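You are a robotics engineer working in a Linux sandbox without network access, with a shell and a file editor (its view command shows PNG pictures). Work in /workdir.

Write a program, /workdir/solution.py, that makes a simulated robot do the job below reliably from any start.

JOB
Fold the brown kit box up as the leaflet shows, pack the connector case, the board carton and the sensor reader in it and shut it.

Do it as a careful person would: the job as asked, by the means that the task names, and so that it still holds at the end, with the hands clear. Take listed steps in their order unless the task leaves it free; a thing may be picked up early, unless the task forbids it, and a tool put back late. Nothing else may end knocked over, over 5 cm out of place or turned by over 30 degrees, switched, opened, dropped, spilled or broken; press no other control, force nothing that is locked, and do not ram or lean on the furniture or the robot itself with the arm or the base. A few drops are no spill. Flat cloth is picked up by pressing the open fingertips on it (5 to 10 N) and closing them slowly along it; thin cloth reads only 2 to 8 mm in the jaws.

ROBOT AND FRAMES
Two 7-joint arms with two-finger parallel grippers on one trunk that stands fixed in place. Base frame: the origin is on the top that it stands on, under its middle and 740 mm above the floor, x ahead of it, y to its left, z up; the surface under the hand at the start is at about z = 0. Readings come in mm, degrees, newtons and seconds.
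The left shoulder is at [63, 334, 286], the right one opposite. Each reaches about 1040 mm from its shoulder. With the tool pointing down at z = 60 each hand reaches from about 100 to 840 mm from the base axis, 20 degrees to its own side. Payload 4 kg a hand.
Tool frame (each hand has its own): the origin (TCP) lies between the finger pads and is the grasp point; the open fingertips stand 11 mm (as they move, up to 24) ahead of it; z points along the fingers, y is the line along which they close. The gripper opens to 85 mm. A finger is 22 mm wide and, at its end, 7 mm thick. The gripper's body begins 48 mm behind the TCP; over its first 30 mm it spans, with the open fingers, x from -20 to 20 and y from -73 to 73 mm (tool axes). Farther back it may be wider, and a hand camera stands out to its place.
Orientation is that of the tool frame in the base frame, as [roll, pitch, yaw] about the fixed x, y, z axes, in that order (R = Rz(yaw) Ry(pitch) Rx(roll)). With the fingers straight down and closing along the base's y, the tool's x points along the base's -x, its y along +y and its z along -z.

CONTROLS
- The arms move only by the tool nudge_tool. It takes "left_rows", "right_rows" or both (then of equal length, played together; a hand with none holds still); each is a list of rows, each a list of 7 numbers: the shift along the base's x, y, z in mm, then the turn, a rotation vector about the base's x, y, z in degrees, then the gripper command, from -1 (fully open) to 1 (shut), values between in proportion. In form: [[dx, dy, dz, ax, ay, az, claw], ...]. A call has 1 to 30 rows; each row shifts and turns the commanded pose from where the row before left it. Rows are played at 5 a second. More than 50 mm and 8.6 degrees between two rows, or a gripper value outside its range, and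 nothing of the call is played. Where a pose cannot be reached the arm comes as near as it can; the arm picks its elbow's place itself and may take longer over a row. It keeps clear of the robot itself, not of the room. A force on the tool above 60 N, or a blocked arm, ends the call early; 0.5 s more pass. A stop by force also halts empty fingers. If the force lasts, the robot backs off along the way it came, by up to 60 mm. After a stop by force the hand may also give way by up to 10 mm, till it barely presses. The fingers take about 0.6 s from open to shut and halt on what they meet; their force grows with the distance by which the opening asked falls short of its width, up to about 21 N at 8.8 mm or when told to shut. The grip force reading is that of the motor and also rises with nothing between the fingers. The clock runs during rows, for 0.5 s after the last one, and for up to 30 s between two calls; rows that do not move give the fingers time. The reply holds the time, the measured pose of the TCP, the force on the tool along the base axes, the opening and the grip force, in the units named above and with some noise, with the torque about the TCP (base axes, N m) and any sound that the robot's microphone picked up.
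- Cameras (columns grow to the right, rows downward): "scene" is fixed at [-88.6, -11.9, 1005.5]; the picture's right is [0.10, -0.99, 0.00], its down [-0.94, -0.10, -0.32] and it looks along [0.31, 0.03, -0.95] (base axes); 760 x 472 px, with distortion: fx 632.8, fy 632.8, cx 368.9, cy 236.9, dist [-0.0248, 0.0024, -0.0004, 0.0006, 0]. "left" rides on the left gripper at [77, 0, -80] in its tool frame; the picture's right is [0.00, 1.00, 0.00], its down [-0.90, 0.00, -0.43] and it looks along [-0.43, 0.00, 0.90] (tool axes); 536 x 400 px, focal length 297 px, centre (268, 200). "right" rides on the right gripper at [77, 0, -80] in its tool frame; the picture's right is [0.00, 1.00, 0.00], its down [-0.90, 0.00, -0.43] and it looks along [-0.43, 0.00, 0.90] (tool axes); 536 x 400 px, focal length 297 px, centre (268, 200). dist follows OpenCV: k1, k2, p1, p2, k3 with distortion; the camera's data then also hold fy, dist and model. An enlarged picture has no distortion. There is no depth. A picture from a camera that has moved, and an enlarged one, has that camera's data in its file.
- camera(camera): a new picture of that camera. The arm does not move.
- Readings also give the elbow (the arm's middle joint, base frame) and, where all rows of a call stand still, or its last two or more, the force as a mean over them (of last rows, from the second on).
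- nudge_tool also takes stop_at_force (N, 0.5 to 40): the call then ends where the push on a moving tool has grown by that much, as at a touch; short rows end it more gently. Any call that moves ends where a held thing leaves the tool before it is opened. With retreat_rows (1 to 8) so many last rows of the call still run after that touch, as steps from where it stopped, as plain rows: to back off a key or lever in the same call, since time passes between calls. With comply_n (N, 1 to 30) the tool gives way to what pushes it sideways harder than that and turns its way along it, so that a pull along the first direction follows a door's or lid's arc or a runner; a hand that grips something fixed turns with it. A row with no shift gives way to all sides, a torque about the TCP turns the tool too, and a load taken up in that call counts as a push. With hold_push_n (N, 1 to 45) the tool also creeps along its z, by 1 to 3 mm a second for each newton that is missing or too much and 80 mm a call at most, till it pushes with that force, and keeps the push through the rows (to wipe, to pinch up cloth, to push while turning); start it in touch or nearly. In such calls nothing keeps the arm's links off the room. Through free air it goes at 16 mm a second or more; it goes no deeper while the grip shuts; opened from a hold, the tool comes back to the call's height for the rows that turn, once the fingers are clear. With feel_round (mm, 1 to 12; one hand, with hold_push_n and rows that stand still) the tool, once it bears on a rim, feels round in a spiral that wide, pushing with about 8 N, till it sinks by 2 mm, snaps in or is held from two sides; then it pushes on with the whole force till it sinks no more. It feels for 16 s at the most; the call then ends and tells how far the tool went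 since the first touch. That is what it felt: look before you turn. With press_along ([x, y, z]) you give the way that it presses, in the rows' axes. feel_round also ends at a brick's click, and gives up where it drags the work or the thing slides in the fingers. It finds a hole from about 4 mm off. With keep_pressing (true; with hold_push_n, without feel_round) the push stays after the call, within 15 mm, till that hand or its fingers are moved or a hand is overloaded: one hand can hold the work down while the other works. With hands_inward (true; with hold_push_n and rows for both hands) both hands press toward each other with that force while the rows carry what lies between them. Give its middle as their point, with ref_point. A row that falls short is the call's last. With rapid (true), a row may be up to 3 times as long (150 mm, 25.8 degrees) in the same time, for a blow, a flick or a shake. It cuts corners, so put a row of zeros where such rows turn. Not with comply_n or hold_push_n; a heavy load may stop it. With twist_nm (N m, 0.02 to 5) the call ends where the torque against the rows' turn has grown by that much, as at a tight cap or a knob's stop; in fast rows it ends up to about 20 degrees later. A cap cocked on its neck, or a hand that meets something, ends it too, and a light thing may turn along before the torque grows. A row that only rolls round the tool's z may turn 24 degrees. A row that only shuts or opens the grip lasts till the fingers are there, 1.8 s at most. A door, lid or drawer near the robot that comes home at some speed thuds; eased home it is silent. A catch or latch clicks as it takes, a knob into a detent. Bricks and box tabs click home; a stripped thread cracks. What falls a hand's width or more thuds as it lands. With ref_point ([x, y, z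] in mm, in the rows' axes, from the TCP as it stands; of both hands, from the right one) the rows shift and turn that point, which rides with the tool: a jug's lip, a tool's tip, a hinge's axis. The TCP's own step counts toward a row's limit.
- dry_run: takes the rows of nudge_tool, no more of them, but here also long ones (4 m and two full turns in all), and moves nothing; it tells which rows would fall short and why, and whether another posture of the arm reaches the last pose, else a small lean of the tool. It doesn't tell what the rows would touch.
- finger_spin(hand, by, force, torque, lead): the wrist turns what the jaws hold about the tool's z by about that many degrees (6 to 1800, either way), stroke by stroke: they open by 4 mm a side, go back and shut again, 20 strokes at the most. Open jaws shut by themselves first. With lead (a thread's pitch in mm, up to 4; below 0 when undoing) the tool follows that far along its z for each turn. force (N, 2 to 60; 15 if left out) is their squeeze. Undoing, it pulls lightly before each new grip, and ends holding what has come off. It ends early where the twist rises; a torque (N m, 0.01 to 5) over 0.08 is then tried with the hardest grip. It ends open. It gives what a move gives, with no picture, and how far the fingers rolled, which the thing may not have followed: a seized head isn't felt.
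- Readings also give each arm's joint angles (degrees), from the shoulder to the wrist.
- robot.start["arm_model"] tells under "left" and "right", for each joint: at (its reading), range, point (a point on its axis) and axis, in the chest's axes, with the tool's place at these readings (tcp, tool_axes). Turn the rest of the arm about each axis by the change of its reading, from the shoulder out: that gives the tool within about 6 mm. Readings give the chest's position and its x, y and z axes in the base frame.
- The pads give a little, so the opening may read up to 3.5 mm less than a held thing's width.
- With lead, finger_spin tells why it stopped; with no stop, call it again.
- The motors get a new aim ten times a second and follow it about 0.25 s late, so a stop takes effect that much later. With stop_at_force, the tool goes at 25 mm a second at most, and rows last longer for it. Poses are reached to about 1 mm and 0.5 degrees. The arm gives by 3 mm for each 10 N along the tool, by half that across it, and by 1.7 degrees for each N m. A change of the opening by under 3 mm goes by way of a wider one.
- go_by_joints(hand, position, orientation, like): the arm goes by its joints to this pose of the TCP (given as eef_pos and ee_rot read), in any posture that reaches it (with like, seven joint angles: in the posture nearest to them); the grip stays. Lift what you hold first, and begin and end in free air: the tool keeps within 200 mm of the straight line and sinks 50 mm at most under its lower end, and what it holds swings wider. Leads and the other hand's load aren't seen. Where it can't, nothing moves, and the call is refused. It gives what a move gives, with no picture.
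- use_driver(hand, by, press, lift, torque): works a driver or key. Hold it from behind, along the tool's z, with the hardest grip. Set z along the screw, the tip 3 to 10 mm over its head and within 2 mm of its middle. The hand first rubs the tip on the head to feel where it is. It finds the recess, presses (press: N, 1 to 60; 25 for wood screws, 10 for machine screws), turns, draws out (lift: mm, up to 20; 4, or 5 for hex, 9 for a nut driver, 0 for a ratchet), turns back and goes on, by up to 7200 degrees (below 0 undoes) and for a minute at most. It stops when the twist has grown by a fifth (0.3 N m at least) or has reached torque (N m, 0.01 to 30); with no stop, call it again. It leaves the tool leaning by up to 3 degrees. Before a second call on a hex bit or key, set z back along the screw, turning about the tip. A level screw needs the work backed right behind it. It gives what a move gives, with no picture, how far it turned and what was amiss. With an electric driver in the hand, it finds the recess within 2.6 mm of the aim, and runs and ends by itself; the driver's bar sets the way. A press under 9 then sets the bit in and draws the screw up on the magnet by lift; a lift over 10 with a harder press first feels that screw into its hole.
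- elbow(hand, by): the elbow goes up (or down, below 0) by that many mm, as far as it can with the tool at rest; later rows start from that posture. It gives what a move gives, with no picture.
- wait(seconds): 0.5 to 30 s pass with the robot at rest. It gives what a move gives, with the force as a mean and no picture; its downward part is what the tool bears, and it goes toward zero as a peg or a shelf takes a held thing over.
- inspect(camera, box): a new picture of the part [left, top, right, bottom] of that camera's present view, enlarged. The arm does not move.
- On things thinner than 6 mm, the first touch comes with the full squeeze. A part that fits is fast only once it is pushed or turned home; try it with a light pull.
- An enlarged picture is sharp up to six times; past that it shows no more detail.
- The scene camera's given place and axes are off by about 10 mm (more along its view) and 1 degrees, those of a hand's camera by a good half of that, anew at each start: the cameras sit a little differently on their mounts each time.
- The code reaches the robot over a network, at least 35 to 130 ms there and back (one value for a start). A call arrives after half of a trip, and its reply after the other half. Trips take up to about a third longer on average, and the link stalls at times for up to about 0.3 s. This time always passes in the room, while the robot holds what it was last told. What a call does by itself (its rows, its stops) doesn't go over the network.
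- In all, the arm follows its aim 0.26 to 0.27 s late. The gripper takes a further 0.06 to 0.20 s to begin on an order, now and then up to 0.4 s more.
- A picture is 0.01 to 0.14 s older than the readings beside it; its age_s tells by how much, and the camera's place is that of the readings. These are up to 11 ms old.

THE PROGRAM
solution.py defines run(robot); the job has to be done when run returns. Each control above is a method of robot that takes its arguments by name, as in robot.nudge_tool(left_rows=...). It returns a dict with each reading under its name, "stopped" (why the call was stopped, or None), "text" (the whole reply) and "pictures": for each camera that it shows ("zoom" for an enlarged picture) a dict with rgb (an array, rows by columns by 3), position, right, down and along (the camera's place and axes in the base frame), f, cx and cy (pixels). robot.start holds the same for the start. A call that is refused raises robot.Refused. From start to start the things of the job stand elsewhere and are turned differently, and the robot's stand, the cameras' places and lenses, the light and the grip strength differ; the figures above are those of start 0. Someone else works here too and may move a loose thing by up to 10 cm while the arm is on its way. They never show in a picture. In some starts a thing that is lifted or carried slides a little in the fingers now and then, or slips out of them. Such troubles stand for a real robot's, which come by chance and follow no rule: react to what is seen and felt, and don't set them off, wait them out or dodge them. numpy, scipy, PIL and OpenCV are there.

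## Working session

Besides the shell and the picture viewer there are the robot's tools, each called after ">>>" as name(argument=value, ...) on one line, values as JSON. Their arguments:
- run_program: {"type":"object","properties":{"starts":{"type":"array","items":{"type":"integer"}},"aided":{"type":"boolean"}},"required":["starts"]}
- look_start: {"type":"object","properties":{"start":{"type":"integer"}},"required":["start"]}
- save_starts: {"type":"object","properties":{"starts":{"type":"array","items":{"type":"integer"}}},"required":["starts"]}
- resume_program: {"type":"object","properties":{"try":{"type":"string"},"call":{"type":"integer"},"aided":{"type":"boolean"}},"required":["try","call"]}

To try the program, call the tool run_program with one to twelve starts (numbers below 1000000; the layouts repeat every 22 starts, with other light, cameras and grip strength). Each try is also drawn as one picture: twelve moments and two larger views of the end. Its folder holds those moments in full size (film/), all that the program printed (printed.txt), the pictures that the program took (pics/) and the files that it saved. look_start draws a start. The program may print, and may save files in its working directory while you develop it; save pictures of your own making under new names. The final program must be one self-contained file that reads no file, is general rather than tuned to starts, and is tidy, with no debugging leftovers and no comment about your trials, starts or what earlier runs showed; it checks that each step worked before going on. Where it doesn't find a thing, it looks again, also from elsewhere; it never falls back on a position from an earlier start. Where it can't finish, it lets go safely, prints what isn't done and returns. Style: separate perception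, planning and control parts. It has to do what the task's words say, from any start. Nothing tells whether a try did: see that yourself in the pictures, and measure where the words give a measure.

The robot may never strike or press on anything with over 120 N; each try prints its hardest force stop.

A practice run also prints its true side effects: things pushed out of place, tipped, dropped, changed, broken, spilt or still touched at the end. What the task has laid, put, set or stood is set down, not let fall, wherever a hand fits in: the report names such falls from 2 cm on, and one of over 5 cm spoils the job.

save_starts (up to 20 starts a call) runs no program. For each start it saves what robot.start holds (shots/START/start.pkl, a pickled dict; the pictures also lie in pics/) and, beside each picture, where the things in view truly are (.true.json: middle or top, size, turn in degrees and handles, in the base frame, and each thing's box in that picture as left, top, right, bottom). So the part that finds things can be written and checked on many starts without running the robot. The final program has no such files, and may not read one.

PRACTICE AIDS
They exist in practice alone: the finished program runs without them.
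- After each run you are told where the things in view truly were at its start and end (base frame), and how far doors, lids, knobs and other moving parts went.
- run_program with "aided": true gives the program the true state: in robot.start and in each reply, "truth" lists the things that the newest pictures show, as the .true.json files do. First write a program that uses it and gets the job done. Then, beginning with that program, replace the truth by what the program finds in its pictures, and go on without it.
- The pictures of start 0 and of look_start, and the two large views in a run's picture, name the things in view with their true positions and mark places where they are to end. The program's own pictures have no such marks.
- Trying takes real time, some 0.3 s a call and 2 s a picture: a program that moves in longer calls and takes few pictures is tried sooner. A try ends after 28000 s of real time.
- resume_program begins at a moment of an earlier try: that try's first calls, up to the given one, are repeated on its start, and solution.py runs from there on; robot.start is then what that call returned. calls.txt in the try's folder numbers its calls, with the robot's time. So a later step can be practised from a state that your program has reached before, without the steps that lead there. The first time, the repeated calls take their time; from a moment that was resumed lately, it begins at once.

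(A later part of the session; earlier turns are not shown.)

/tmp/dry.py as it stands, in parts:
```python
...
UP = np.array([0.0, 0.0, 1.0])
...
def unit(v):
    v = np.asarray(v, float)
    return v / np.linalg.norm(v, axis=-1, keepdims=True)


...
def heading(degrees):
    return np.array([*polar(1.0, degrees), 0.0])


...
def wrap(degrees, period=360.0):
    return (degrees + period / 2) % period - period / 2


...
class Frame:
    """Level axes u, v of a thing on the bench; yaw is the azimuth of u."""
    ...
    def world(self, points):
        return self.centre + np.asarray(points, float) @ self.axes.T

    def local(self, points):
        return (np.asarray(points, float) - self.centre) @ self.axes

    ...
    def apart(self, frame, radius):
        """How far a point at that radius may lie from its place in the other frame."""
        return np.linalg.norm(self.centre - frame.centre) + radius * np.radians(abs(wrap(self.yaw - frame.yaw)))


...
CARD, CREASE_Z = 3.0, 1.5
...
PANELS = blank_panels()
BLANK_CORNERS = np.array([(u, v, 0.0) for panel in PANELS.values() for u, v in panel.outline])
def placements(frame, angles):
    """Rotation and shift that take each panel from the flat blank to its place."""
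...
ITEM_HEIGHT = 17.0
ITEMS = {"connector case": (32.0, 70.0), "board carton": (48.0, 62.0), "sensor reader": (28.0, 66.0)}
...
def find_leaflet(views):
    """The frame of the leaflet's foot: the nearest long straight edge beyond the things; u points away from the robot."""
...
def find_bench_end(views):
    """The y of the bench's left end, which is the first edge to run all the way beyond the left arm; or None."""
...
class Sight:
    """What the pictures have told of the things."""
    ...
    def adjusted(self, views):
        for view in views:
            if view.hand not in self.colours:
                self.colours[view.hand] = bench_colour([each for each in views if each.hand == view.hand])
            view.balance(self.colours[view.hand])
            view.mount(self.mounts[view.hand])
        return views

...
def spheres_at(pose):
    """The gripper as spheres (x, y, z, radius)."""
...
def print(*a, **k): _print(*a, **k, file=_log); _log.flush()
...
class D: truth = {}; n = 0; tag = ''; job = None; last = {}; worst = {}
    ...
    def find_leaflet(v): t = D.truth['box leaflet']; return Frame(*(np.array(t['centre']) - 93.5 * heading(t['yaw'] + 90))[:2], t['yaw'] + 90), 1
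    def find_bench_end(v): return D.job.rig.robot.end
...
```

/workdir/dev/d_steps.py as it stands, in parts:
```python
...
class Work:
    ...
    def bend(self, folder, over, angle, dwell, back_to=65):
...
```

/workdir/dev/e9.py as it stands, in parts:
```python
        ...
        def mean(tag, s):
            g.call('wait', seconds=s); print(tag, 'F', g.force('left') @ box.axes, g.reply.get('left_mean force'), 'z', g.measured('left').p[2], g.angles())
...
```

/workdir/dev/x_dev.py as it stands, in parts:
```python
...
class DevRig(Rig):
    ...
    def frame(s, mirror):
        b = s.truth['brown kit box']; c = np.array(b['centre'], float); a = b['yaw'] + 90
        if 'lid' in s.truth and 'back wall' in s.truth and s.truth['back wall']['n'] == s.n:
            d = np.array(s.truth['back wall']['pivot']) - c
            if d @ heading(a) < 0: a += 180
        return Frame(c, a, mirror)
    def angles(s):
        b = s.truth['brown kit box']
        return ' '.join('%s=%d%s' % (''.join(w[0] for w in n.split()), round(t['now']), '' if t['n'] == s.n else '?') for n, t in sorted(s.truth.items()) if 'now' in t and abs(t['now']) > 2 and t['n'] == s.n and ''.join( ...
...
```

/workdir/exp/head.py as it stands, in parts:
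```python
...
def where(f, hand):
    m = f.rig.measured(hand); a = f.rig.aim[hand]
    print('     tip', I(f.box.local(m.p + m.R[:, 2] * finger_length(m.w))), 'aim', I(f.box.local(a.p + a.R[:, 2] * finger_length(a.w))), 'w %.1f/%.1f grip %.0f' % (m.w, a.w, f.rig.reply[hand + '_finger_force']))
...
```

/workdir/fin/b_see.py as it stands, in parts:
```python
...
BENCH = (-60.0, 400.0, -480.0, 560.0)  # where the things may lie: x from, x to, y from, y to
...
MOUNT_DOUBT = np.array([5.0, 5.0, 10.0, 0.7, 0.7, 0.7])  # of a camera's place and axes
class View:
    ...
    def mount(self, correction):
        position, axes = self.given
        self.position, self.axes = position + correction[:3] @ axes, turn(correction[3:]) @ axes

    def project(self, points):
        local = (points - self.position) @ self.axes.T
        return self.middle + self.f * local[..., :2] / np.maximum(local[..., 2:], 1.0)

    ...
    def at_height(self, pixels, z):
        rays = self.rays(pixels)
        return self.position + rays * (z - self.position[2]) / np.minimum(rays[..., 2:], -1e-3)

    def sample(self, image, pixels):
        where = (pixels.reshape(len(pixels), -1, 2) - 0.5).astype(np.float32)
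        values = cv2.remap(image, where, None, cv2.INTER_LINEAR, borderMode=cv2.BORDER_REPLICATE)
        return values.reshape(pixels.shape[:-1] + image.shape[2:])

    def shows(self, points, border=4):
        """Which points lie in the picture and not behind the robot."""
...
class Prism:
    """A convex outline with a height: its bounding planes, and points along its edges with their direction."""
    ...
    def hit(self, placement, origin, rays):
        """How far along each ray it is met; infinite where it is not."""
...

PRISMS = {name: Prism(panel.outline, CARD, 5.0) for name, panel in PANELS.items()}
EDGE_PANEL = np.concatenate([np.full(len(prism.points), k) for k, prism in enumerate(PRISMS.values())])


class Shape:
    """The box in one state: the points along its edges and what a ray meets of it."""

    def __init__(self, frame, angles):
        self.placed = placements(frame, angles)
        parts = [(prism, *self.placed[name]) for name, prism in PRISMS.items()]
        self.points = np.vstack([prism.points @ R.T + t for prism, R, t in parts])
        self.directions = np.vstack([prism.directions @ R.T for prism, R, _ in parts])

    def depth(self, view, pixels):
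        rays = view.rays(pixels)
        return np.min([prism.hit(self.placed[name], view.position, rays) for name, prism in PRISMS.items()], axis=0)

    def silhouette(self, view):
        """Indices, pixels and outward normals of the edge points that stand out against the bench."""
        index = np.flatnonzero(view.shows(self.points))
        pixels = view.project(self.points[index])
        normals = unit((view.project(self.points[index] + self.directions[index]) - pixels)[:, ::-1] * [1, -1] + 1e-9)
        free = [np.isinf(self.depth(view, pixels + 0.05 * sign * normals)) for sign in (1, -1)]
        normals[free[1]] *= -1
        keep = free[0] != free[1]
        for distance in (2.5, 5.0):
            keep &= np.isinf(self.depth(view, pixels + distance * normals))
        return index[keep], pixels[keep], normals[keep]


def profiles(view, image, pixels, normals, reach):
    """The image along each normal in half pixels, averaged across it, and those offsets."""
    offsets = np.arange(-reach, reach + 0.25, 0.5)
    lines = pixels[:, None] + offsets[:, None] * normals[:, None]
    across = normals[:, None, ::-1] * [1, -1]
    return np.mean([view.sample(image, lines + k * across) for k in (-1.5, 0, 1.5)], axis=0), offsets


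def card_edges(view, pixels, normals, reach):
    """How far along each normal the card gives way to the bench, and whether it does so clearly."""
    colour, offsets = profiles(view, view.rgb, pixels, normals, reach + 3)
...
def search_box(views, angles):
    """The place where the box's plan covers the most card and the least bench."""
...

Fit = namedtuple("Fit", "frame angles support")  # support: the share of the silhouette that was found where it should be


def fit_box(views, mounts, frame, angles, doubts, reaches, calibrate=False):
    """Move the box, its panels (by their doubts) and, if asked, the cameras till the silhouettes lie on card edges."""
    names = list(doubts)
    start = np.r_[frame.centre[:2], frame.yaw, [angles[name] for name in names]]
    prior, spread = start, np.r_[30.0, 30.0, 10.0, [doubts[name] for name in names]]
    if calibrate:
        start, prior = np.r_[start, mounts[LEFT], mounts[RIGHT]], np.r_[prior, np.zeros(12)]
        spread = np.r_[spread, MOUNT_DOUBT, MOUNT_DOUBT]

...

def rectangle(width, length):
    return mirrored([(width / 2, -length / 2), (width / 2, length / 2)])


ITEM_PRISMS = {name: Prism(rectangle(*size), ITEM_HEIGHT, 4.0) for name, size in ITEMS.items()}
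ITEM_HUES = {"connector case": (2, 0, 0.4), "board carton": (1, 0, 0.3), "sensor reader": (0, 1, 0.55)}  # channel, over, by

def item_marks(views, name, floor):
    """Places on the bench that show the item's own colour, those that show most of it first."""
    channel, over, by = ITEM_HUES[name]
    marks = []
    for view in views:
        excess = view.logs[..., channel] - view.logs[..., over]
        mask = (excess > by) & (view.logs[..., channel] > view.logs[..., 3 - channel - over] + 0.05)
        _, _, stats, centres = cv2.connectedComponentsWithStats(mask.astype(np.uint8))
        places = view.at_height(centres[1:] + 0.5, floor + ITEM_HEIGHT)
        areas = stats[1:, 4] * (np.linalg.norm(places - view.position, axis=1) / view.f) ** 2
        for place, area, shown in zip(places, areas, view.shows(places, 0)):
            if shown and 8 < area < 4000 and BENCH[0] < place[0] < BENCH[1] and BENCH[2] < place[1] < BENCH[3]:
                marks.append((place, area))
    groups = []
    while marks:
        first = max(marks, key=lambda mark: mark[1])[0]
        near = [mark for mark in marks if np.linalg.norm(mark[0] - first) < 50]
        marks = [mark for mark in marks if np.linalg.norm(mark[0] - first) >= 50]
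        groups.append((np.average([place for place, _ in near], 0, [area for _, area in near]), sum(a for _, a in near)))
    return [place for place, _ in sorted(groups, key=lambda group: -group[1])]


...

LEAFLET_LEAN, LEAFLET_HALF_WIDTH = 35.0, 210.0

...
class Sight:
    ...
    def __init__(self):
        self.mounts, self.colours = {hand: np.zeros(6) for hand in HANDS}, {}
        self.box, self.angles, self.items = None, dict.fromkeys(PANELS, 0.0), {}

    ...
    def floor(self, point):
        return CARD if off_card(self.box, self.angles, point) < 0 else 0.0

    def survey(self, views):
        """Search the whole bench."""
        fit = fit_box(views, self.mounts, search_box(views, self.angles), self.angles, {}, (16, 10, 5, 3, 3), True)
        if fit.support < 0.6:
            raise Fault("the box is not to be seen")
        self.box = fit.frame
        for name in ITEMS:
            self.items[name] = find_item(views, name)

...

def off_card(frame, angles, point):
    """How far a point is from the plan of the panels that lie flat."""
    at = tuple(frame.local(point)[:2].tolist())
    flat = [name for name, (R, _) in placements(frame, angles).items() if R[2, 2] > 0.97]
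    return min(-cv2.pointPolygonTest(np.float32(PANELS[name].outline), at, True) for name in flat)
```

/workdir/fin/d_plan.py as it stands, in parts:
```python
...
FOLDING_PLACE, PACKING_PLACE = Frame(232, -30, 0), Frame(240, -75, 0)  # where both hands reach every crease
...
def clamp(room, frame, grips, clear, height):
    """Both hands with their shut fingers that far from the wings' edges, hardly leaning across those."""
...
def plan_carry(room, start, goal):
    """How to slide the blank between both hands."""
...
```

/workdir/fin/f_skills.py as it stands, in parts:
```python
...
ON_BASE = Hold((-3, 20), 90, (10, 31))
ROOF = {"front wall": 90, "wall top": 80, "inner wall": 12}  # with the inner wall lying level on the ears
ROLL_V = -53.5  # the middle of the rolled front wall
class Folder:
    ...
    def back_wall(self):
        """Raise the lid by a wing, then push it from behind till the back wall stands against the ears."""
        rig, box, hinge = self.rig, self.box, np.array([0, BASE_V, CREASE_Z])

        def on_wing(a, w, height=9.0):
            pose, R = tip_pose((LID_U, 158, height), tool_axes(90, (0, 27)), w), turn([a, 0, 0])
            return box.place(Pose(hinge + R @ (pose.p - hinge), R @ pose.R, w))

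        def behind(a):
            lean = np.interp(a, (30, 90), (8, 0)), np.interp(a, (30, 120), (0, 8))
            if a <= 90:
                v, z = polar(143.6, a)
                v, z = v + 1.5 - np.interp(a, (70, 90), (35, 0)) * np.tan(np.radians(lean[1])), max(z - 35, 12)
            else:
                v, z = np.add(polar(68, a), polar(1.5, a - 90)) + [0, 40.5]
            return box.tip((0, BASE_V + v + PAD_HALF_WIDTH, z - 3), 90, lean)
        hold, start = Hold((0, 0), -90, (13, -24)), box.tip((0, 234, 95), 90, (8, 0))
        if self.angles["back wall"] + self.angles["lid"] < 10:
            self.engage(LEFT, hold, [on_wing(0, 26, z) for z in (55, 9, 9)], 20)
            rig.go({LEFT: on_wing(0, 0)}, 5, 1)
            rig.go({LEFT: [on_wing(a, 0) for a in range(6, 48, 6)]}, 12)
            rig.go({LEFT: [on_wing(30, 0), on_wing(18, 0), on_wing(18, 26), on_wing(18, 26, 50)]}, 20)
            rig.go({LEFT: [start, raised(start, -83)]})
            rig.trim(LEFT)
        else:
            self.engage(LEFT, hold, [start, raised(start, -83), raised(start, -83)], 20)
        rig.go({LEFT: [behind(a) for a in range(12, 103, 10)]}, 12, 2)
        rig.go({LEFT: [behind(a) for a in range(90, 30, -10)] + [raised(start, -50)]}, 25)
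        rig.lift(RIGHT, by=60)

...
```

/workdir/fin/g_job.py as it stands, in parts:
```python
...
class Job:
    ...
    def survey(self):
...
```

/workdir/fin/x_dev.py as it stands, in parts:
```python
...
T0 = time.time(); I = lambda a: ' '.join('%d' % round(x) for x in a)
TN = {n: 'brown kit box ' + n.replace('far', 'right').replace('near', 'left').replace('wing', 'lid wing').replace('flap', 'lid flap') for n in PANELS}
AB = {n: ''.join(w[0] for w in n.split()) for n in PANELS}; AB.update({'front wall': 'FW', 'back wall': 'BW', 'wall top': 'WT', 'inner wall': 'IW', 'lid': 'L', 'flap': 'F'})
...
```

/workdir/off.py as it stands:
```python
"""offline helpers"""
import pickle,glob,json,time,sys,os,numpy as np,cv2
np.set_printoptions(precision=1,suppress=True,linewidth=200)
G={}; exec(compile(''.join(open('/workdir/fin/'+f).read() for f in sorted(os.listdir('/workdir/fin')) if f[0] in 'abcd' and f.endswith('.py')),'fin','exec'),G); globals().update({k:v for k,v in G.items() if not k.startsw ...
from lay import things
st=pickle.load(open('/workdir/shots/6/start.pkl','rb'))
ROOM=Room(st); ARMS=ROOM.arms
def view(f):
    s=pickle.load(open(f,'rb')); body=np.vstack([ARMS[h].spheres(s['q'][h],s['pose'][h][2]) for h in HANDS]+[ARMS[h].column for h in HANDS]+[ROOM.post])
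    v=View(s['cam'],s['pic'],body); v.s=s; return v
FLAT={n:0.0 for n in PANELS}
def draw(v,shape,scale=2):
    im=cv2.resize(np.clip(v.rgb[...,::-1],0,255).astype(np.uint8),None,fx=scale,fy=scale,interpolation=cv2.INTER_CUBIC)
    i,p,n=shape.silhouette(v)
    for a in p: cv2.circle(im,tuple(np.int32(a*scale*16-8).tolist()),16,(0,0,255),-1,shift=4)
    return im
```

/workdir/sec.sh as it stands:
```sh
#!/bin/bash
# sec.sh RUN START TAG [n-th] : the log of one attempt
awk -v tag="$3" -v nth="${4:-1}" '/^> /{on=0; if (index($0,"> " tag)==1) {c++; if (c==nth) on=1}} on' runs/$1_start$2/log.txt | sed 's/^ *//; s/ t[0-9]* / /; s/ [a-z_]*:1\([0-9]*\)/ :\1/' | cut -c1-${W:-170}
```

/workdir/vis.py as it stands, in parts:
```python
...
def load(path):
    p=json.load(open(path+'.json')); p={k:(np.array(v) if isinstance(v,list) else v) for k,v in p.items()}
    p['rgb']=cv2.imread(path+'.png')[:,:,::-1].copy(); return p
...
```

```bash
cd /workdir; W=140 ./sec.sh 053 1 slide | grep -v ' J $'; W=140 ./sec.sh 053 6 back_wall | grep -v ' J $'; for n in 4 5 6 7; do W=190 ./sec.sh 053 6 motion $n | grep -v ' J $'; done
```

```text
> slide #52 real 258
#55 :175 l F0 0 0 w0 z55.6 r F0 -1 0 w0 z56.0 
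#58 :176 l F0 1 0 w0 z7.7 r F1 0 -1 w0 z9.1 
#59 :178 l F0 1 0 w0 z0.3 r F0 0 0 w0 z0.7 
#60 :179 l F5 6 0 w0 z0.2 r F-5 -7 3 w0 z0.3 box=(78 159 2 y-125)
#61 :183 l F-5 2 0 w0 z1.4 r F5 -2 0 w0 z1.7 box=(214 -29 2 y-24)
#62 :183 l F-6 0 0 w0 z1.7 r F6 0 0 w0 z0.9 box=(230 -30 2 y-1)
#63 :184 l F0 0 1 w0 z2.4 r F-1 0 -1 w0 z0.9 box=(231 -30 2 y0)
#64 :185 l F1 1 2 w0 z47.8 r F-1 0 0 w0 z47.6 
#65 :452 l F-1 -1 0 w0 z58.1 r F0 0 0 w0 z57.7 
#68 :452 l F1 0 1 w0 z156.2 r F0 0 0 w0 z156.1 
> back_wall #314 real 1245
#317 :161 l F0 0 0 w26 z57.5 r F0 1 1 w0 z58.6 
#320 :162 l F0 0 0 w26 z10.3 r F0 0 0 w0 z13.7 
#321 :166 l F0 -1 0 w26 z12.2 r F2 -3 24 w0 z4.3 
#322 :167 r F1 -2 22 w0 z4.3 
#323 :335 l F-2 0 0 w3 z11.3 r F1 -2 21 w0 z4.3 fw=90
#324 :336 l F-3 1 -4 w3 z78.2 r F2 -2 21 w0 z4.3 BW=40 L=2 ns=88
#325 :337 l F1 1 0 w26 z84.7 r F2 -3 21 w0 z4.3 BW=14 fw=89 box=(240 -74 1 y-1)
#326 :338 l F0 0 0 w0 z12.8 r F3 -1 21 w0 z4.3 L=0
#327 :342 l F-1 1 0 w0 z106.4 r F2 -2 22 w0 z4.3 BW=91 L=9 fbe=90
#328 :343 l F0 -1 0 w0 z47.7 r F1 -2 21 w0 z4.3 BW=41 fbe=85 nbe=83
#329 :344 r F0 1 0 w0 z58.1 box=(240 -74 2 y-1)
#330 :452 l F0 1 0 w0 z59.9 r F0 0 0 w0 z59.7 
#331 :452 J BW=40 box=(237 -99 2 y-1)
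#332 :452 J L=1
#333 :452 l F0 0 0 w0 z156.0 r F0 0 0 w0 z155.8 
> motion #335 real 1342
#338 :513 l F0 0 0 w85 z80.2 r F0 0 0 w85 z174.0 
move left 0 27 70.0 0 z26 n4 322 280 > 240 285
#340 :405 l F0 0 0 w85 z33.0 
#341 :407 l F0 1 0 w85 z12.7 
#342 :408 l F0 0 2 w70 z8.3 conn=(324 280 9 y-90)
#343 :411 l F0 0 -1 w70 z34.6 conn=(243 283 35 y-90)
#344 :415 l F0 -1 1 w70 z8.5 conn=(241 286 9 y-90) stopped in row 7 (left hand): the force on the tool changed by as much as was asked
#345 :415 l F0 -1 1 w76 z10.2 
#346 :416 l F0 0 0 w76 z69.3 
#348 :452 l F0 1 0 w76 z150.1 r F0 0 -1 w85 z174.0 
#351 :452 l F1 0 0 w76 z165.4 r F1 1 -1 w85 z169.0 
> motion #353 real 1406
#356 :513 l F0 0 0 w48 z76.3 r F0 0 1 w85 z174.0 
move left 90 14 32.0 0 z49 n7 241 286 > 195 -95
#358 :405 l F0 0 0 w48 z29.6 
#359 :407 l F0 0 0 w48 z9.4 
#360 :408 l F0 0 0 w32 z7.4 conn=(241 287 9 y-90)
#361 :411 l F-1 0 0 w32 z56.2 conn=(274 -85 57 y-46)
#362 :411 l F0 0 1 w32 z56.9 conn=(195 -95 58 y-1 t1)
#363 :415 l F0 1 1 w32 z10.4 box=(237 -99 1 y-1) conn=(197 -94 12 y-1 t1) stopped in row 11 (left hand): the force on the tool changed by as much as was asked
#364 :415 l F-1 0 0 w38 z11.1 box=(237 -99 2 y-1) conn=(197 -94 12 y-1)
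#365 :416 l F0 0 -1 w38 z72.0 
#367 :452 l F0 0 1 w38 z142.2 r F0 -1 0 w85 z173.9 
#370 :452 l F0 1 0 w38 z157.2 r F0 0 0 w85 z169.3 
> motion #372 real 1468
#375 :513 l F0 0 0 w64 z76.6 r F1 1 0 w85 z174.0 
move left -90 0 48.0 0 z49 n7 329 331 > 271 -97
#377 :405 l F1 1 0 w64 z29.3 
#378 :407 l F0 0 0 w64 z7.7 
#379 :408 l F0 0 0 w48 z4.8 
#380 :411 l F0 0 -1 w48 z52.4 boar=(338 -79 56 y112)
#381 :411 l F0 0 0 w48 z52.5 boar=(271 -98 56 y179)
#382 :415 l F1 0 2 w48 z7.9 box=(237 -99 1 y-1) conn=(197 -94 11 y-1) boar=(271 -97 11 y179) stopped in row 10 (left hand): the force on the tool changed by as much as was asked
#383 :415 l F0 0 0 w54 z8.5 box=(241 -100 2 y0) conn=(199 -94 12 y-1) boar=(274 -97 12 y179)
#384 :416 l F0 0 0 w54 z70.4 
#386 :452 l F0 0 0 w54 z145.8 r F0 0 0 w85 z173.9 
#389 :452 l F0 1 0 w54 z160.3 r F0 0 -1 w85 z168.7 
> motion #391 real 1522
#394 :513 l F1 0 0 w85 z199.1 r F-1 0 0 w82 z81.3 
move right 180 20 66.0 15 z49 n4 245 -244 > 233 -94
#396 :405 r F0 0 0 w82 z32.3 
#397 :407 r F-1 0 0 w82 z12.9 
#398 :408 r F0 1 1 w66 z8.2 sens=(245 -245 9 y-90)
#399 :411 r F0 -1 0 w66 z57.5 sens=(233 -94 58 y180)
#400 :415 r F1 -1 1 w66 z11.4 box=(241 -100 1 y0) conn=(199 -94 11 y-1) boar=(274 -97 11 y179) sens=(232 -93 11 y180) stopped in row 11 (right hand): the force on the tool changed by as much
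#401 :415 r F0 1 0 w72 z13.1 box=(241 -100 2 y0) conn=(199 -94 12 y-1) boar=(274 -97 12 y179) sens=(232 -93 12 y180)
#402 :416 r F0 -1 -1 w72 z73.7 
#404 :452 l F0 0 0 w85 z199.1 r F0 0 0 w72 z110.1 
#407 :452 l F-1 0 0 w85 z169.2 r F0 -1 -1 w72 z164.6 
```

```bash
cd /workdir; grep -n "boar=" runs/053_start6/log.txt | sed -n 3,9p | cut -c1-140; cat > /tmp/t.py <<'E'
from off import *
for s in (6,1,7,9,0,17):
    V=[view(f) for f in sorted(glob.glob(f'runs/053_start{s}/shot*.pkl'))[:6]]
    sg=Sight(); t0=time.time(); sg.survey(sg.adjusted(V)); T=V[-1].s['truth']
    lf,sc=find_leaflet(V); t=T['box leaflet']; tl=Frame(*(np.array(t['centre']) - 93.5 * heading(t['yaw'] + 90))[:2], t['yaw'] + 90)
    b=T['brown kit box']
    print(s,'leaf du %.1f dv %.0f dyaw %.1f'%(*tl.local(lf.centre)[:2],lf.yaw-tl.yaw),'sc %.2f'%sc,'end',find_bench_end(V),'box',sg.box.centre[:2]-b['centre'][:2],'%.1f'%wrap(sg.box.yaw-b['yaw']),
      [f and (f.centre[:2]-T[n]['centre'][:2]).round(1).tolist()+[round(float(wrap(f.yaw-T[n]['yaw'],180)))] for n,f in sg.items.items()],'%.0fs'%(time.time()-t0), t.get('size'))
E
python3 - < /tmp/t.py
```

```text
43:  #45 t131 move_item:1411 l F0 0 -1 w70 z18.2 conn=(322 278 19 y-90) boar=(329 330 9 y169)
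44:  #46 t132 move_item:1415 l F0 1 1 w70 z7.6 conn=(322 280 9 y-90) boar=(329 331 9 y170) stopped in row 4 (left hand): the force on the to
330:  #380 t803 move_item:1411 l F0 0 -1 w48 z52.4 boar=(338 -79 56 y112)
331:  #381 t806 move_item:1411 l F0 0 0 w48 z52.5 boar=(271 -98 56 y179)
332:  #382 t809 move_item:1415 l F1 0 2 w48 z7.9 box=(237 -99 1 y-1) conn=(197 -94 11 y-1) boar=(271 -97 11 y179) stopped in row 10 (left ha
333:  #383 t810 move_item:1415 l F0 0 0 w54 z8.5 box=(241 -100 2 y0) conn=(199 -94 12 y-1) boar=(274 -97 12 y179)
348:  #400 t848 move_item:1415 r F1 -1 1 w66 z11.4 box=(241 -100 1 y0) conn=(199 -94 11 y-1) boar=(274 -97 11 y179) sens=(232 -93 11 y180) s
6 leaf du -0.6 dv 6 dyaw -1.0 sc 0.93 end 408.0 box [-0.6 -0.4] -0.5 [[0.6, -0.2, 0], [0.5, -1.3, 0], [0.5, 1.0, 0]] 15s [420.0, 193.0, 265.0]
1 leaf du 0.5 dv 5 dyaw 0.0 sc 0.97 end 508.0 box [0.6 0.1] -0.2 [[0.4, 0.4, -1], [1.5, -0.2, 0], [0.8, 0.4, -1]] 18s [420.0, 193.0, 265.0]
7 leaf du 1.0 dv 7 dyaw 0.0 sc 0.88 end 508.0 box [-0.1 -0.7] -0.3 [[-0.1, -0.1, -1], [-0.0, -0.7, 0], [0.4, 1.4, -1]] 18s [420.0, 193.0, 265.0]
9 leaf du 1.6 dv 7 dyaw 0.0 sc 0.83 end 410.0 box [1.  0.7] -0.6 [[1.6, 0.9, 0], [0.8, 0.2, 0], [0.8, 0.5, 0]] 18s [420.0, 193.0, 265.0]
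0 leaf du -0.8 dv -1 dyaw 0.0 sc 0.94 end 410.0 box [ 0.7 -0.2] 0.2 [[0.1, 0.2, -1], [0.6, 1.3, 0], [-0.3, -0.4, -2]] 18s [420.0, 193.0, 265.0]
17 leaf du -1.6 dv -4 dyaw -1.0 sc 0.82 end 408.0 box [-0.3 -0.3] -0.2 [[-0.3, -0.0, -1], [-0.8, 0.2, 0], [0.7, -0.1, 0]] 21s [420.0, 193.0, 265.0]
```

```bash
cd /workdir; cat > /tmp/t.py <<'E'
from off import *
for s in (6,1,9,0,17):
    d=pickle.load(open(sorted(glob.glob(f'runs/053_start{s}/shot*.pkl'))[5],'rb')); T=d['truth']
    t=T['box leaflet']; tl=Frame(*(np.array(t['centre']) - 93.5 * heading(t['yaw'] + 90))[:2], t['yaw'] + 90)
    b=T['brown kit box']; ROOM.leaflet=Frame(*tl.world((-3,0,0))[:2],tl.yaw); ROOM.bench_end=510 if s==1 else 410
    c=plan_carry(ROOM,Frame(*b['centre'][:2],b['yaw']),FOLDING_PLACE)
    print(s,c.grips,'blank',[int(tl.local(f.world(BLANK_CORNERS))[:,0].max()) for f in c.frames],
      'R',[int(max((tl.local(sp[:,:3])[:,0]+sp[:,3])[sp[:,2]<30])) for f in c.frames for sp in [spheres_at(clamp(ROOM,f,c.grips,0,0)[RIGHT])]])
E
python3 - < /tmp/t.py; python3 - <<'E'
import pickle,cv2,numpy as np
ims=[pickle.load(open('/workdir/runs/053_start1/shot%03d.pkl'%n,'rb'))['pic']['rgb'][...,::-1] for n in (69,70)]
cv2.imwrite('/workdir/v/a.png',np.hstack(ims))
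E
```

```text
6 {'left': (0, 0), 'right': (180, 0)} blank [-11, -11, -10, -10, -11, -11, -11, -11, -10, -13, -17, -23, -34, -43, -44, -38] R [-38, -30, -23, -15, -8, -1, 0, 1, 3, 2, 0, -3, -14, -27, -41, -55]
1 {'left': (0, 0), 'right': (180, 12)} blank [-67, -46, -29, -16, -10, -11, -11, -11, -11, -10, -10, -11, -11, -13, -34, -38] R [-180, -140, -103, -68, -51, -42, -32, -21, -10, 0, 3, 5, 7, 7, -13, -35]
9 {'left': (0, 0), 'right': (180, 0)} blank [-13, -11, -11, -11, -11, -11, -10, -11, -11, -11, -11, -10, -18, -36, -49, -47] R [-81, -62, -55, -47, -38, -29, -19, -9, -1, 0, 2, 4, 0, -16, -33, -52]
0 {'left': (0, 0), 'right': (180, 0)} blank [-40, -37, -35, -34, -32, -28, -25, -23, -21, -26, -34, -43, -53, -64, -72, -75] R [-51, -43, -35, -28, -22, -17, -13, -9, -7, -10, -17, -25, -34, -43, -53, -63]
17 {'left': (0, 0), 'right': (180, 0)} blank [-11, -10, -11, -10, -10, -10, -10, -11, -10, -11, -12, -19, -32, -47, -64, -72] R [-72, -60, -53, -45, -37, -29, -20, -11, -2, 0, 0, -4, -15, -28, -43, -60]
```

View /workdir/v/a.png

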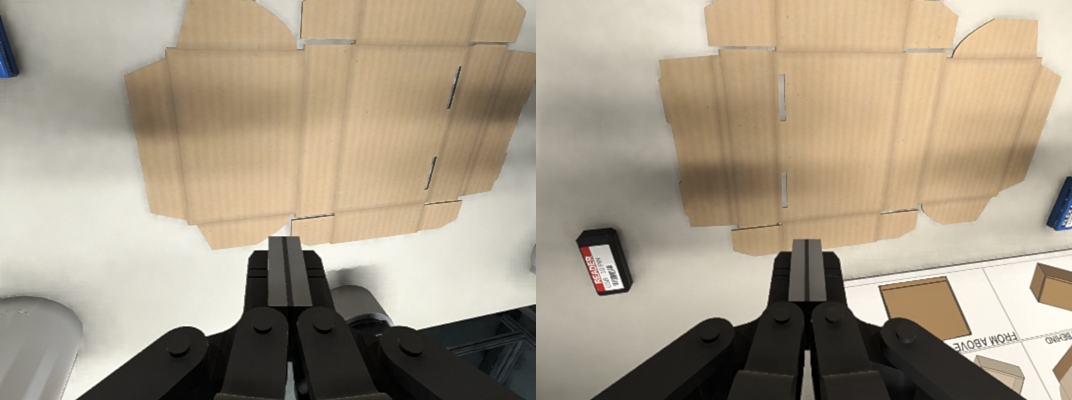

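```bash
cd /workdir
python3 - <<'E'
import pickle,cv2,numpy as np,glob
ims=[];want=['crease near side','ear near front ear','stand near side','roll_front','crease near wing','back_wall']
D=[pickle.load(open(f,'rb')) for f in sorted(glob.glob('/workdir/runs/053_start1/shot*.pkl'))]
for w in want:
    for d in [d for d in D if d['tag']==w and d['site'].startswith('look')][:2]:
        im=np.ascontiguousarray(d['pic']['rgb'][:300,40:490,::-1]); cv2.putText(im,w+' %d'%d['n'],(3,14),0,.5,(0,255,255),1); ims.append(im)
cv2.imwrite('/workdir/v/a.png',np.vstack([np.hstack(ims[k:k+4]) for k in (0,4,8)]))
E
```

```text
(no output)
```

View /workdir/v/a.png

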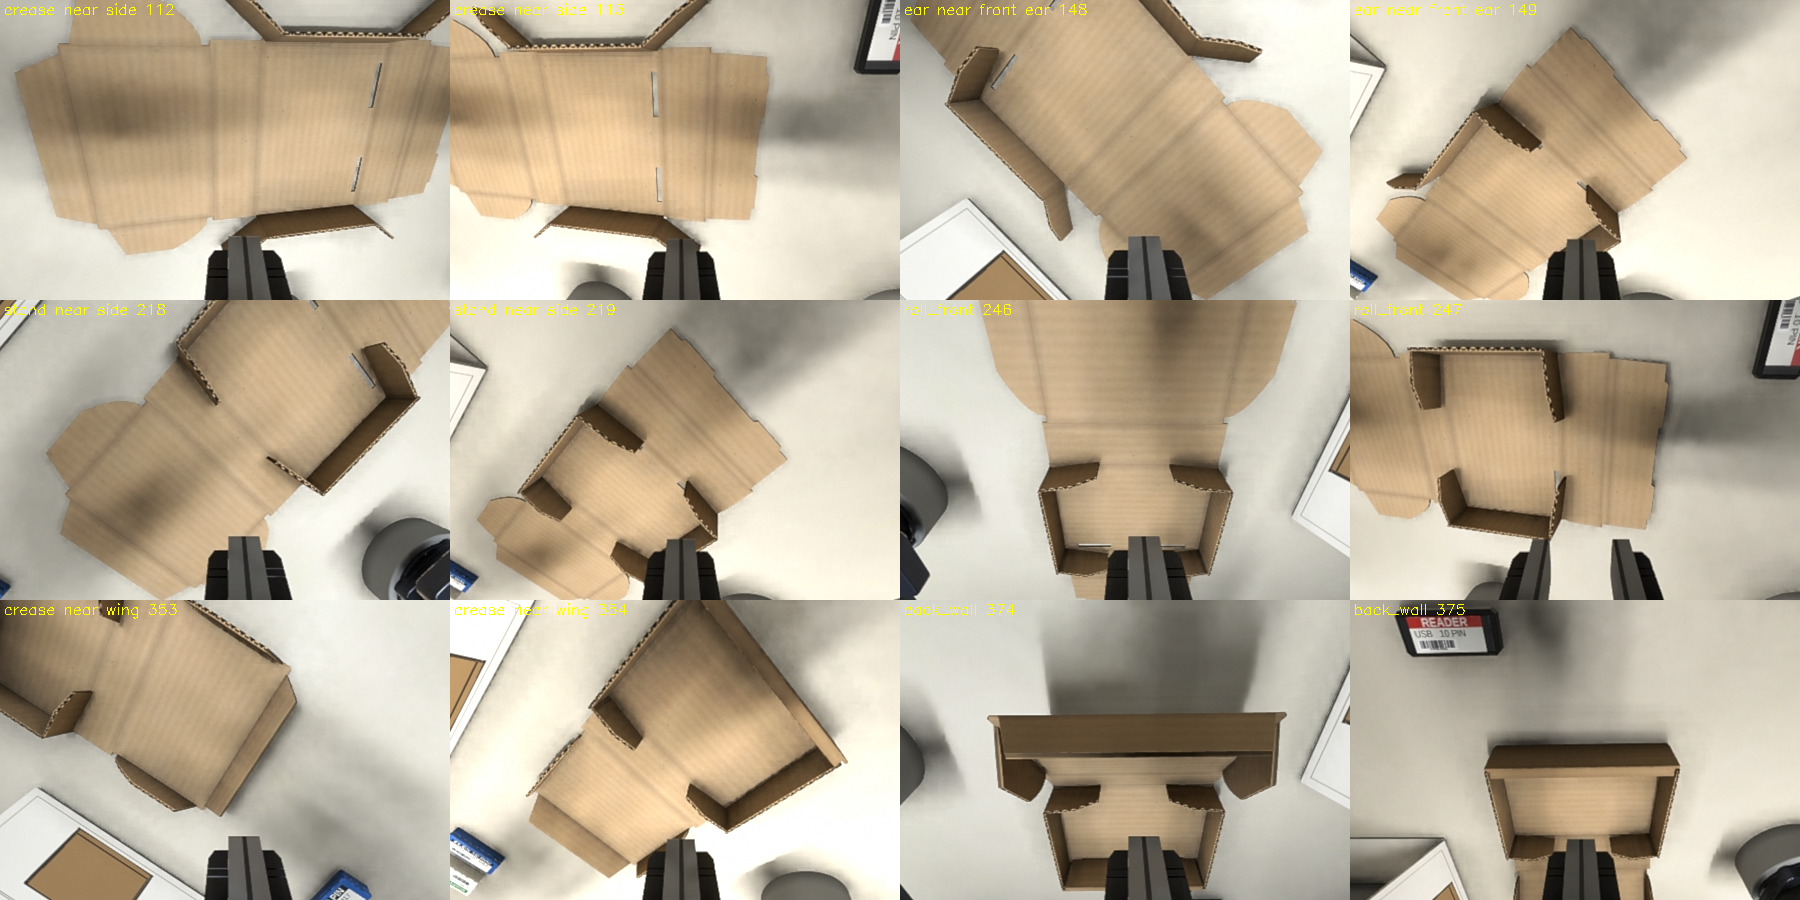

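```bash
cd /workdir; python3 - <<'E'
s=open('fin/b_see.py').read()
a=s.index('PRISMS = {name'); b=s.index('    def silhouette(self, view):')
s=s[:a]+'''PRISMS = {name: Prism(panel.outline, CARD, 5.0) for name, panel in PANELS.items()}


def crease_at(name, point):
    """The panel whose crease runs through a point of this one's edge; None where that edge is cut."""
    for each, panel in PANELS.items():
        if panel.parent and name in (each, panel.parent) and abs((point[:2] - panel.hinge) @ heading(panel.out)[:2]) < 1:
            return each
    return None


EDGE_CREASES = [crease_at(name, point) for name, prism in PRISMS.items() for point in prism.points]


def edge_normals(view, points, directions):
    """Pixels of points on edges, and the edges' normals in the picture."""
    pixels = view.project(points)
    return pixels, unit((view.project(points + directions) - pixels)[:, ::-1] * [1, -1] + 1e-9)


def edge_contrast(view, pixels, normals):
    """From 0 for no edge to 1 for a clear one."""
    across = view.sample(view.logs, pixels + 1.2 * normals) - view.sample(view.logs, pixels - 1.2 * normals)
    return np.tanh(np.abs(across).sum(axis=-1) / 0.6)


class Shape:
    """The box in one state: the points along its edges and what a ray meets of it."""

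    def __init__(self, frame, angles):
        self.angles, self.placed = angles, placements(frame, angles)
        parts = [(prism, *self.placed[name]) for name, prism in PRISMS.items()]
        self.points = np.vstack([prism.points @ R.T + t for prism, R, t in parts])
        self.directions = np.vstack([prism.directions @ R.T for prism, R, _ in parts])

    def depth(self, view, pixels):
        rays = view.rays(pixels)
        return np.min([prism.hit(self.placed[name], view.position, rays) for name, prism in PRISMS.items()], axis=0)

    def bares(self, view, points):
        """Which points are hidden neither by the robot nor by the card."""
        shown = view.shows(points)
        distance = np.linalg.norm(points[shown] - view.position, axis=1)
        shown[shown] = self.depth(view, view.project(points[shown])) > distance - 0.7
        return shown

    def agreement(self, views):
        """The edges that the pictures show where they should, less those that they do not; creases count by their bend."""
        weights = np.array([min(abs(self.angles[name]) / 180, 0.3) if name else 1.0 for name in EDGE_CREASES])
        total = 0.0
        for view in views:
            seen = self.bares(view, self.points)
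            if seen.any():
                total += weights[seen] @ (edge_contrast(view, *edge_normals(view, self.points[seen], self.directions[seen])) - 0.45)
        return total

'''+s[b:]
s=s.replace('''        pixels = view.project(self.points[index])
        normals = unit((view.project(self.points[index] + self.directions[index]) - pixels)[:, ::-1] * [1, -1] + 1e-9)
''','''        pixels, normals = edge_normals(view, self.points[index], self.directions[index])
''')
open('fin/b_see.py','w').write(s)
E
cat > data.py <<'E'
"""groups of shots with truth"""
from off import *
TN = {n: 'brown kit box ' + n.replace('far', 'right').replace('near', 'left').replace('wing', 'lid wing').replace('flap', 'lid flap') for n in PANELS}
AB = {n: ''.join(w[0] for w in n.split()) for n in PANELS}; AB.update({'front wall': 'FW', 'back wall': 'BW', 'wall top': 'WT', 'inner wall': 'IW', 'lid': 'L', 'flap': 'F'})
def tframe(T,n): return Frame(*T[n]['centre'][:2],T[n]['yaw'])
def tangles(T): return {n: T[TN[n]]['now'] if TN[n] in T else 0.0 for n in PANELS}
def groups(run, site):
    out=[]; last=None
    for f in sorted(glob.glob(f'runs/{run}/shot*.pkl')):
        d=pickle.load(open(f,'rb'))
        if d['site'].startswith(site):
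            if last==d['n']-1: out[-1].append(f)
            else: out.append([f])
            last=d['n']
    return out
def load(g):
    V=[view(f) for f in g]; sg=Sight(); s=V[-1].s; sg.mounts,sg.colours=s['mounts'],s['colours']; sg.adjusted(V); return sg,V,s
E
cat > /tmp/t.py <<'E'
from data import *
run=sys.argv[1]
for g in groups(run,'look'):
    sg,V,s=load(g); T=s['truth']; A=tangles(T); fr=tframe(T,'brown kit box'); t0=time.time()
    fit=fit_box(V,sg.mounts,fr,A,{},(6,3)); out=[]
    tag=s['tag']; names=[n for n in PANELS if tag.endswith(' '+n)] or {'roll_front':['front wall','inner wall'],'back_wall':['back wall','lid'],'shut':['lid','back wall']}.get(tag,[])
    for n in names:
        a=np.arange(-60 if 'ear' in n.split() else -4,125,2.0); sc=np.array([Shape(fit.frame,{**A,n:x}).agreement(V) for x in a]); k=sc.argmax()
        out.append('%s %d>%d m%.0f'%(AB[n],A[n],a[k],sc[k]-sc[np.abs(a-a[k])>12].max()))
    print(s['n'],tag[:6],'sup%.2f'%fit.support,fit.frame.centre[:2]-fr.centre[:2],'%.1f'%(fit.frame.yaw-fr.yaw),*out,'%.1fs'%(time.time()-t0))
E
export OMP_NUM_THREADS=1 OPENBLAS_NUM_THREADS=1; python3 - 053_start6 < /tmp/t.py > /tmp/a.txt & python3 - 053_start1 < /tmp/t.py > /tmp/b.txt; wait; paste /tmp/a.txt /tmp/b.txt | column -t -s$'\t'
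```

```text
bash: column: command not found
```

```bash
cat /tmp/a.txt; head -22 /tmp/b.txt
```

```text
66 slide sup0.94 [-0.4 -1.2] -0.6 0.3s
89 crease sup0.90 [-0.4 -1.1] 0.4 fs 87>88 m52 2.3s
109 crease sup0.90 [ 0.2 -1.2] 0.4 ns 87>88 m66 2.4s
127 ear fa sup0.92 [-0.4 -1.2] 0.3 ffe 84>84 m29 3.1s
145 ear ne sup0.92 [-0.4 -1.6] 0.4 nfe 82>86 m13 2.9s
163 ear ne sup0.94 [ 0.5 -1.7] 0.3 nbe 79>78 m32 3.1s
181 ear fa sup0.92 [-0.  -1.2] 0.3 fbe 85>84 m30 3.1s
193 stand  sup0.92 [ 0.1 -1.4] 0.3 fs 86>88 m85 2.2s
210 stand  sup0.91 [ 0.1 -1.4] 0.3 ns 87>90 m66 2.1s
238 roll_f sup0.93 [ 0.7 -0.2] -0.4 FW 89>90 m4 IW 98>112 m2 4.2s
252 drag sup0.95 [ 0.9 -1.1] -0.0 0.3s
275 crease sup0.87 [-0.5 -0.5] -0.2 fw 89>90 m24 2.0s
293 crease sup0.91 [ 0.3 -0.2] 0.0 F 56>56 m31 2.0s
314 crease sup0.98 [-1.2 -0.6] 0.1 nw 88>94 m28 1.8s
335 back_w sup0.89 [ 0.2 -0.2] 0.1 BW 40>40 m84 L 0>0 m95 3.6s
353 motion sup0.95 [ 0.4 -1. ] 0.3 0.2s
372 motion sup0.96 [ 0.  -0.7] 0.1 0.3s
391 motion sup0.97 [-0.4 -0.1] -0.6 0.3s
409 motion sup0.86 [0.4 0.6] -0.3 0.3s
424 drag sup0.78 [0.8 0.8] -0.1 0.3s
455 shut sup0.97 [0.6 0.4] 0.3 L 90>92 m38 BW 86>88 m53 4.0s
70 slide sup0.93 [-0.1 -0.3] -0.4 0.3s
94 crease sup0.90 [ 0.4 -0.1] -0.5 fs 86>84 m60 2.3s
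113 crease sup0.89 [ 0.7 -0.1] 0.1 ns 87>88 m75 2.4s
131 ear fa sup0.92 [ 0.1 -0.3] 0.0 ffe 83>82 m34 3.1s
149 ear ne sup0.93 [ 0.  -0.3] 0.0 nfe 82>84 m16 2.8s
167 ear ne sup0.93 [ 0.7 -0.3] 0.0 nbe 80>80 m36 3.1s
185 ear fa sup0.93 [ 0.  -0.6] -0.0 fbe 81>80 m29 3.1s
202 stand  sup0.92 [ 0.2 -0.4] -0.0 fs 85>86 m77 2.2s
219 stand  sup0.93 [ 0.6 -0.3] 0.0 ns 87>90 m71 2.2s
247 roll_f sup0.94 [ 0.8 -0.1] -0.5 FW 6>6 m8 IW 0>-2 m15 4.0s
275 roll_f sup1.00 [0.3 0.8] -0.1 FW 89>88 m13 IW 102>118 m4 3.7s
289 drag sup0.98 [ 1.1 -0.1] -0.1 0.3s
312 crease sup0.98 [0.1 0. ] -0.1 fw 89>88 m30 2.1s
333 crease sup0.91 [-0.4 -0.2] 0.0 F 55>54 m28 1.9s
354 crease sup0.99 [-0.2 -0. ] 0.2 nw 89>90 m23 1.8s
375 back_w sup0.99 [0.4 0.4] -0.6 BW 40>40 m64 L 0>0 m94 3.8s
392 motion sup0.99 [0.7 0.4] 0.2 0.3s
411 motion sup0.97 [ 0.4 -0.5] 0.3 0.3s
416 motion sup0.97 [ 0.4 -0.5] 0.3 0.3s
421 motion sup0.97 [ 0.4 -0.6] 0.3 0.3s
440 motion sup0.98 [0.7 0.3] 0.1 0.3s
456 drag sup0.97 [0.3 0.3] -0.4 0.3s
```

```bash
cd /workdir; python3 - <<'E'
s=open('fin/b_see.py').read()
# fit_box returns count too
s=s.replace('''Fit = namedtuple("Fit", "frame angles support")  # support: the share of the silhouette that was found where it should be''',
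'''Fit = namedtuple("Fit", "frame found support")  # how many points of the silhouette are where they should be, and what share''')
a=s.index('def fit_box('); b=s.index('def rectangle(')
s=s[:a]+'''def fit_box(views, mounts, frame, angles, reaches, calibrate=False):
    """Move the box and, if asked, the cameras till its silhouettes lie on card edges."""
    x = prior = np.r_[frame.centre[:2], frame.yaw]
    spread, own = np.array([30.0, 30.0, 10.0]), Shape(Frame(0, 0, 0), angles).points
    if calibrate:
        x, prior, spread = np.r_[x, mounts[LEFT], mounts[RIGHT]], np.r_[x, np.zeros(12)], np.r_[spread, MOUNT_DOUBT, MOUNT_DOUBT]

    def state(x):
        if calibrate:
            mounts.update({LEFT: x[3:9].copy(), RIGHT: x[9:].copy()})
        for view in views:
            view.mount(mounts[view.hand])
        return Frame(*x[:3])

    def misses(x, matches):
        points = state(x).world(own)
        return np.concatenate([((view.project(points[index]) - found) * normals).sum(axis=1)
                               for view, index, found, normals in matches])

    def cost(x, matches, scale):
        miss = misses(x, matches)
        return np.r_[0.5 * np.sign(miss) * scale * np.sqrt(np.log1p((miss / scale) ** 2)), (x - prior) / spread]

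    for reach in reaches:
        shape, matches, total = Shape(state(x), angles), [], 0
        for view in views:
            index, pixels, normals = shape.silhouette(view)
            if len(index):
                offsets, clear = card_edges(view, pixels, normals, reach)
                matches.append((view, index[clear], (pixels + offsets[:, None] * normals)[clear], normals[clear]))
                total += len(index)
        if sum(len(match[1]) for match in matches) < 10:
            return Fit(frame, 0, float(total < 25))
        x = least_squares(cost, x, x_scale=spread, max_nfev=6, args=(matches, max(0.6, reach / 5))).x
    found = int((np.abs(misses(x, matches)) < 2.5).sum())
    return Fit(state(x), found, found / total)


def fit_angles(views, frame, seeds, names):
    """From the best of some guesses, turn these panels in turn to where the pictures bear them out best."""
    def merit(angles):
        doubt = min(sum(min(abs(angles[name] - seed[name]), 25) for name in names) for seed in seeds)
        return Shape(frame, angles).agreement(views) - 0.25 * doubt
    best = max(seeds, key=merit)
    for step in (5, 2):
        for name in names:
            lowest = -60 if name.endswith(" ear") else 0
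            choices = range(lowest, 106, step) if step > 2 else best[name] + np.arange(-4, 5, step)
            best = max([best] + [{**best, name: float(angle)} for angle in choices], key=merit)
    return best


'''+s[b:]
a=s.index('def item_marks('); b=s.index('LEAFLET_LEAN, ')
s=s[:a]+'''def item_marks(views, name):
    """Places that show the item's own colour, those that show most of it first."""
    channel, over, by = ITEM_HUES[name]
    marks = []
    for view in views:
        excess = view.logs[..., channel] - view.logs[..., over]
        mask = (excess > by) & (view.logs[..., channel] > view.logs[..., 3 - channel - over] + 0.05)
        _, _, stats, centres = cv2.connectedComponentsWithStats(mask.astype(np.uint8))
        places = view.at_height(centres[1:] + 0.5, ITEM_HEIGHT + CARD / 2)
        areas = stats[1:, 4] * (np.linalg.norm(places - view.position, axis=1) / view.f) ** 2
        for place, area, shown in zip(places, areas, view.shows(places, 0)):
            if shown and 8 < area < 4000 and BENCH[0] < place[0] < BENCH[1] and BENCH[2] < place[1] < BENCH[3]:
                marks.append((place, area))
    groups = []
    while marks:
        first = max(marks, key=lambda mark: mark[1])[0]
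        near = [mark for mark in marks if np.linalg.norm(mark[0] - first) < 50]
        marks = [mark for mark in marks if np.linalg.norm(mark[0] - first) >= 50]
        groups.append((np.average([place for place, _ in near], 0, [area for _, area in near]), sum(a for _, a in near)))
    return [place for place, _ in sorted(groups, key=lambda group: -group[1])]


def item_top(name, frame, floor):
    points = ITEM_PRISMS[name].points
    return frame.world(points[points[:, 2] > 0] + floor * UP)


def item_contrast(views, shape, name, placement, shifts):
    """For each shift of the item, the mean contrast along those of its edges that would be seen."""
    prism, (R, t) = ITEM_PRISMS[name], placement
    points, directions = prism.points @ R.T + t, prism.directions @ R.T
    total, weight = np.zeros(len(shifts)), 0.3 * len(points)
    for view in views:
        pixels, normals = edge_normals(view, points, directions)
        free = [np.isinf(prism.hit(placement, view.position, view.rays(pixels + k * normals))) for k in (0.05, -0.05)]
        weights = np.where(free[0] != free[1], 1.0, 0.5 * (prism.points[:, 2] > 0)) * shape.bares(view, points + UP)
        used = weights > 0
        if used.any():
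            total += edge_contrast(view, view.project(points[used] + shifts[:, None]), normals[used]) @ weights[used]
            weight += weights.sum()
    return total / weight


def fit_item(views, shape, name, near, floor):
    """The item's frame, with v along its length, and how clear its edges are."""
    best = -np.inf, Frame(near[0], near[1], 0.0)
    for reach, step, yaws in ((27.0, 1.5, np.arange(-90, 90, 4.0)), (2.0, 0.5, np.arange(-3, 3.5, 1.0))):
        steps = np.arange(-reach, reach + 0.1, step)
        shifts, around = np.array([(x, y, 0.0) for x in steps for y in steps]), best[1]
        for yaw in around.yaw + yaws:
            score = item_contrast(views, shape, name, (Frame(0, 0, yaw).axes, around.centre + floor * UP), shifts)
            if score.max() > best[0]:
                best = score.max(), Frame(*(around.centre + shifts[score.argmax()])[:2], yaw)
    return best[::-1]


'''+s[b:]
a=s.index('    def survey(self, views):'); b=s.index('def off_card(')
s=s[:a]+'''    def find_box(self, views, expected):
        """Search the whole bench for the box; the flat blank also shows how the cameras sit."""
        guesses = self.guesses(expected)
        flat = not any(angle for angles in guesses for angle in angles.values())
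        fits = [fit_box(views, self.mounts, search_box(views, angles), angles, (16, 10, 5, 3, 3), flat) for angles in guesses]
        return self.follow_box(views, expected, max(fits, key=lambda fit: fit.found * fit.support).frame)

    def guesses(self, expected):
        """The box as it should be after a step, as it was before, and with a front wall that has sprung back."""
        steps = [{**REST[name], **{name: REST[name][name]}} for name in expected]
        after = {**self.angles, **{name: angle for step in steps for name, angle in step.items()}}
        return [after] + [self.angles] * bool(expected) + [{**self.angles, **SPRUNG[name]} for name in expected if name in SPRUNG]

    def follow_box(self, views, expected, near=None):
        """Measure the box near its known place, and the panels that were worked on; tell whether it is there."""
        guesses = self.guesses(expected)
        fit = max((fit_box(views, self.mounts, near or self.box, angles, (14, 8, 4, 3)) for angles in guesses),
                  key=lambda fit: fit.found * fit.support)
        names = [name for name in PANELS if any(name in REST[each] for each in expected)]
        angles = fit_angles(views, fit.frame, guesses, names)
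        fit = fit_box(views, self.mounts, fit.frame, angles, (4, 3))
        if fit.support < 0.65 or fit.found < 50:
            return False
        self.box, self.angles = fit.frame, angles
        return True

    def has_moved(self, views):
        fit = fit_box(views, self.mounts, self.box, self.angles, (8, 4))
        return fit.support < 0.5 or fit.found > 40 and fit.frame.apart(self.box, 100) > 6

    def follow_item(self, views, name):
        """Measure an item if it is in full view; forget its place if it is not seen there, or is glimpsed elsewhere."""
        shape, known = Shape(self.box, self.angles), self.items[name]

        def in_view(frame):
            return max(shape.bares(view, item_top(name, frame, self.floor(frame.centre))).mean() for view in views)
        for mark in item_marks(views, name)[:3]:
            showing = [view for view in views if view.shows(mark[None], 12)[0]]
            frame, contrast = fit_item(showing, shape, name, mark, self.floor(mark))
            if contrast > 0.3 and in_view(frame) > 0.7:
                self.items[name] = frame
                return
            if known and np.linalg.norm((mark - known.centre)[:2]) < 40:
                return
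        if known and in_view(known) > 0.7:
            self.items[name] = None


'''+s[b:]
s=s.replace("self.box, self.angles, self.items = None, dict.fromkeys(PANELS, 0.0), {}","self.box, self.angles, self.items = None, dict.fromkeys(PANELS, 0.0), dict.fromkeys(ITEMS)")
open('fin/b_see.py','w').write(s)
E
```

```text
(no output)
```

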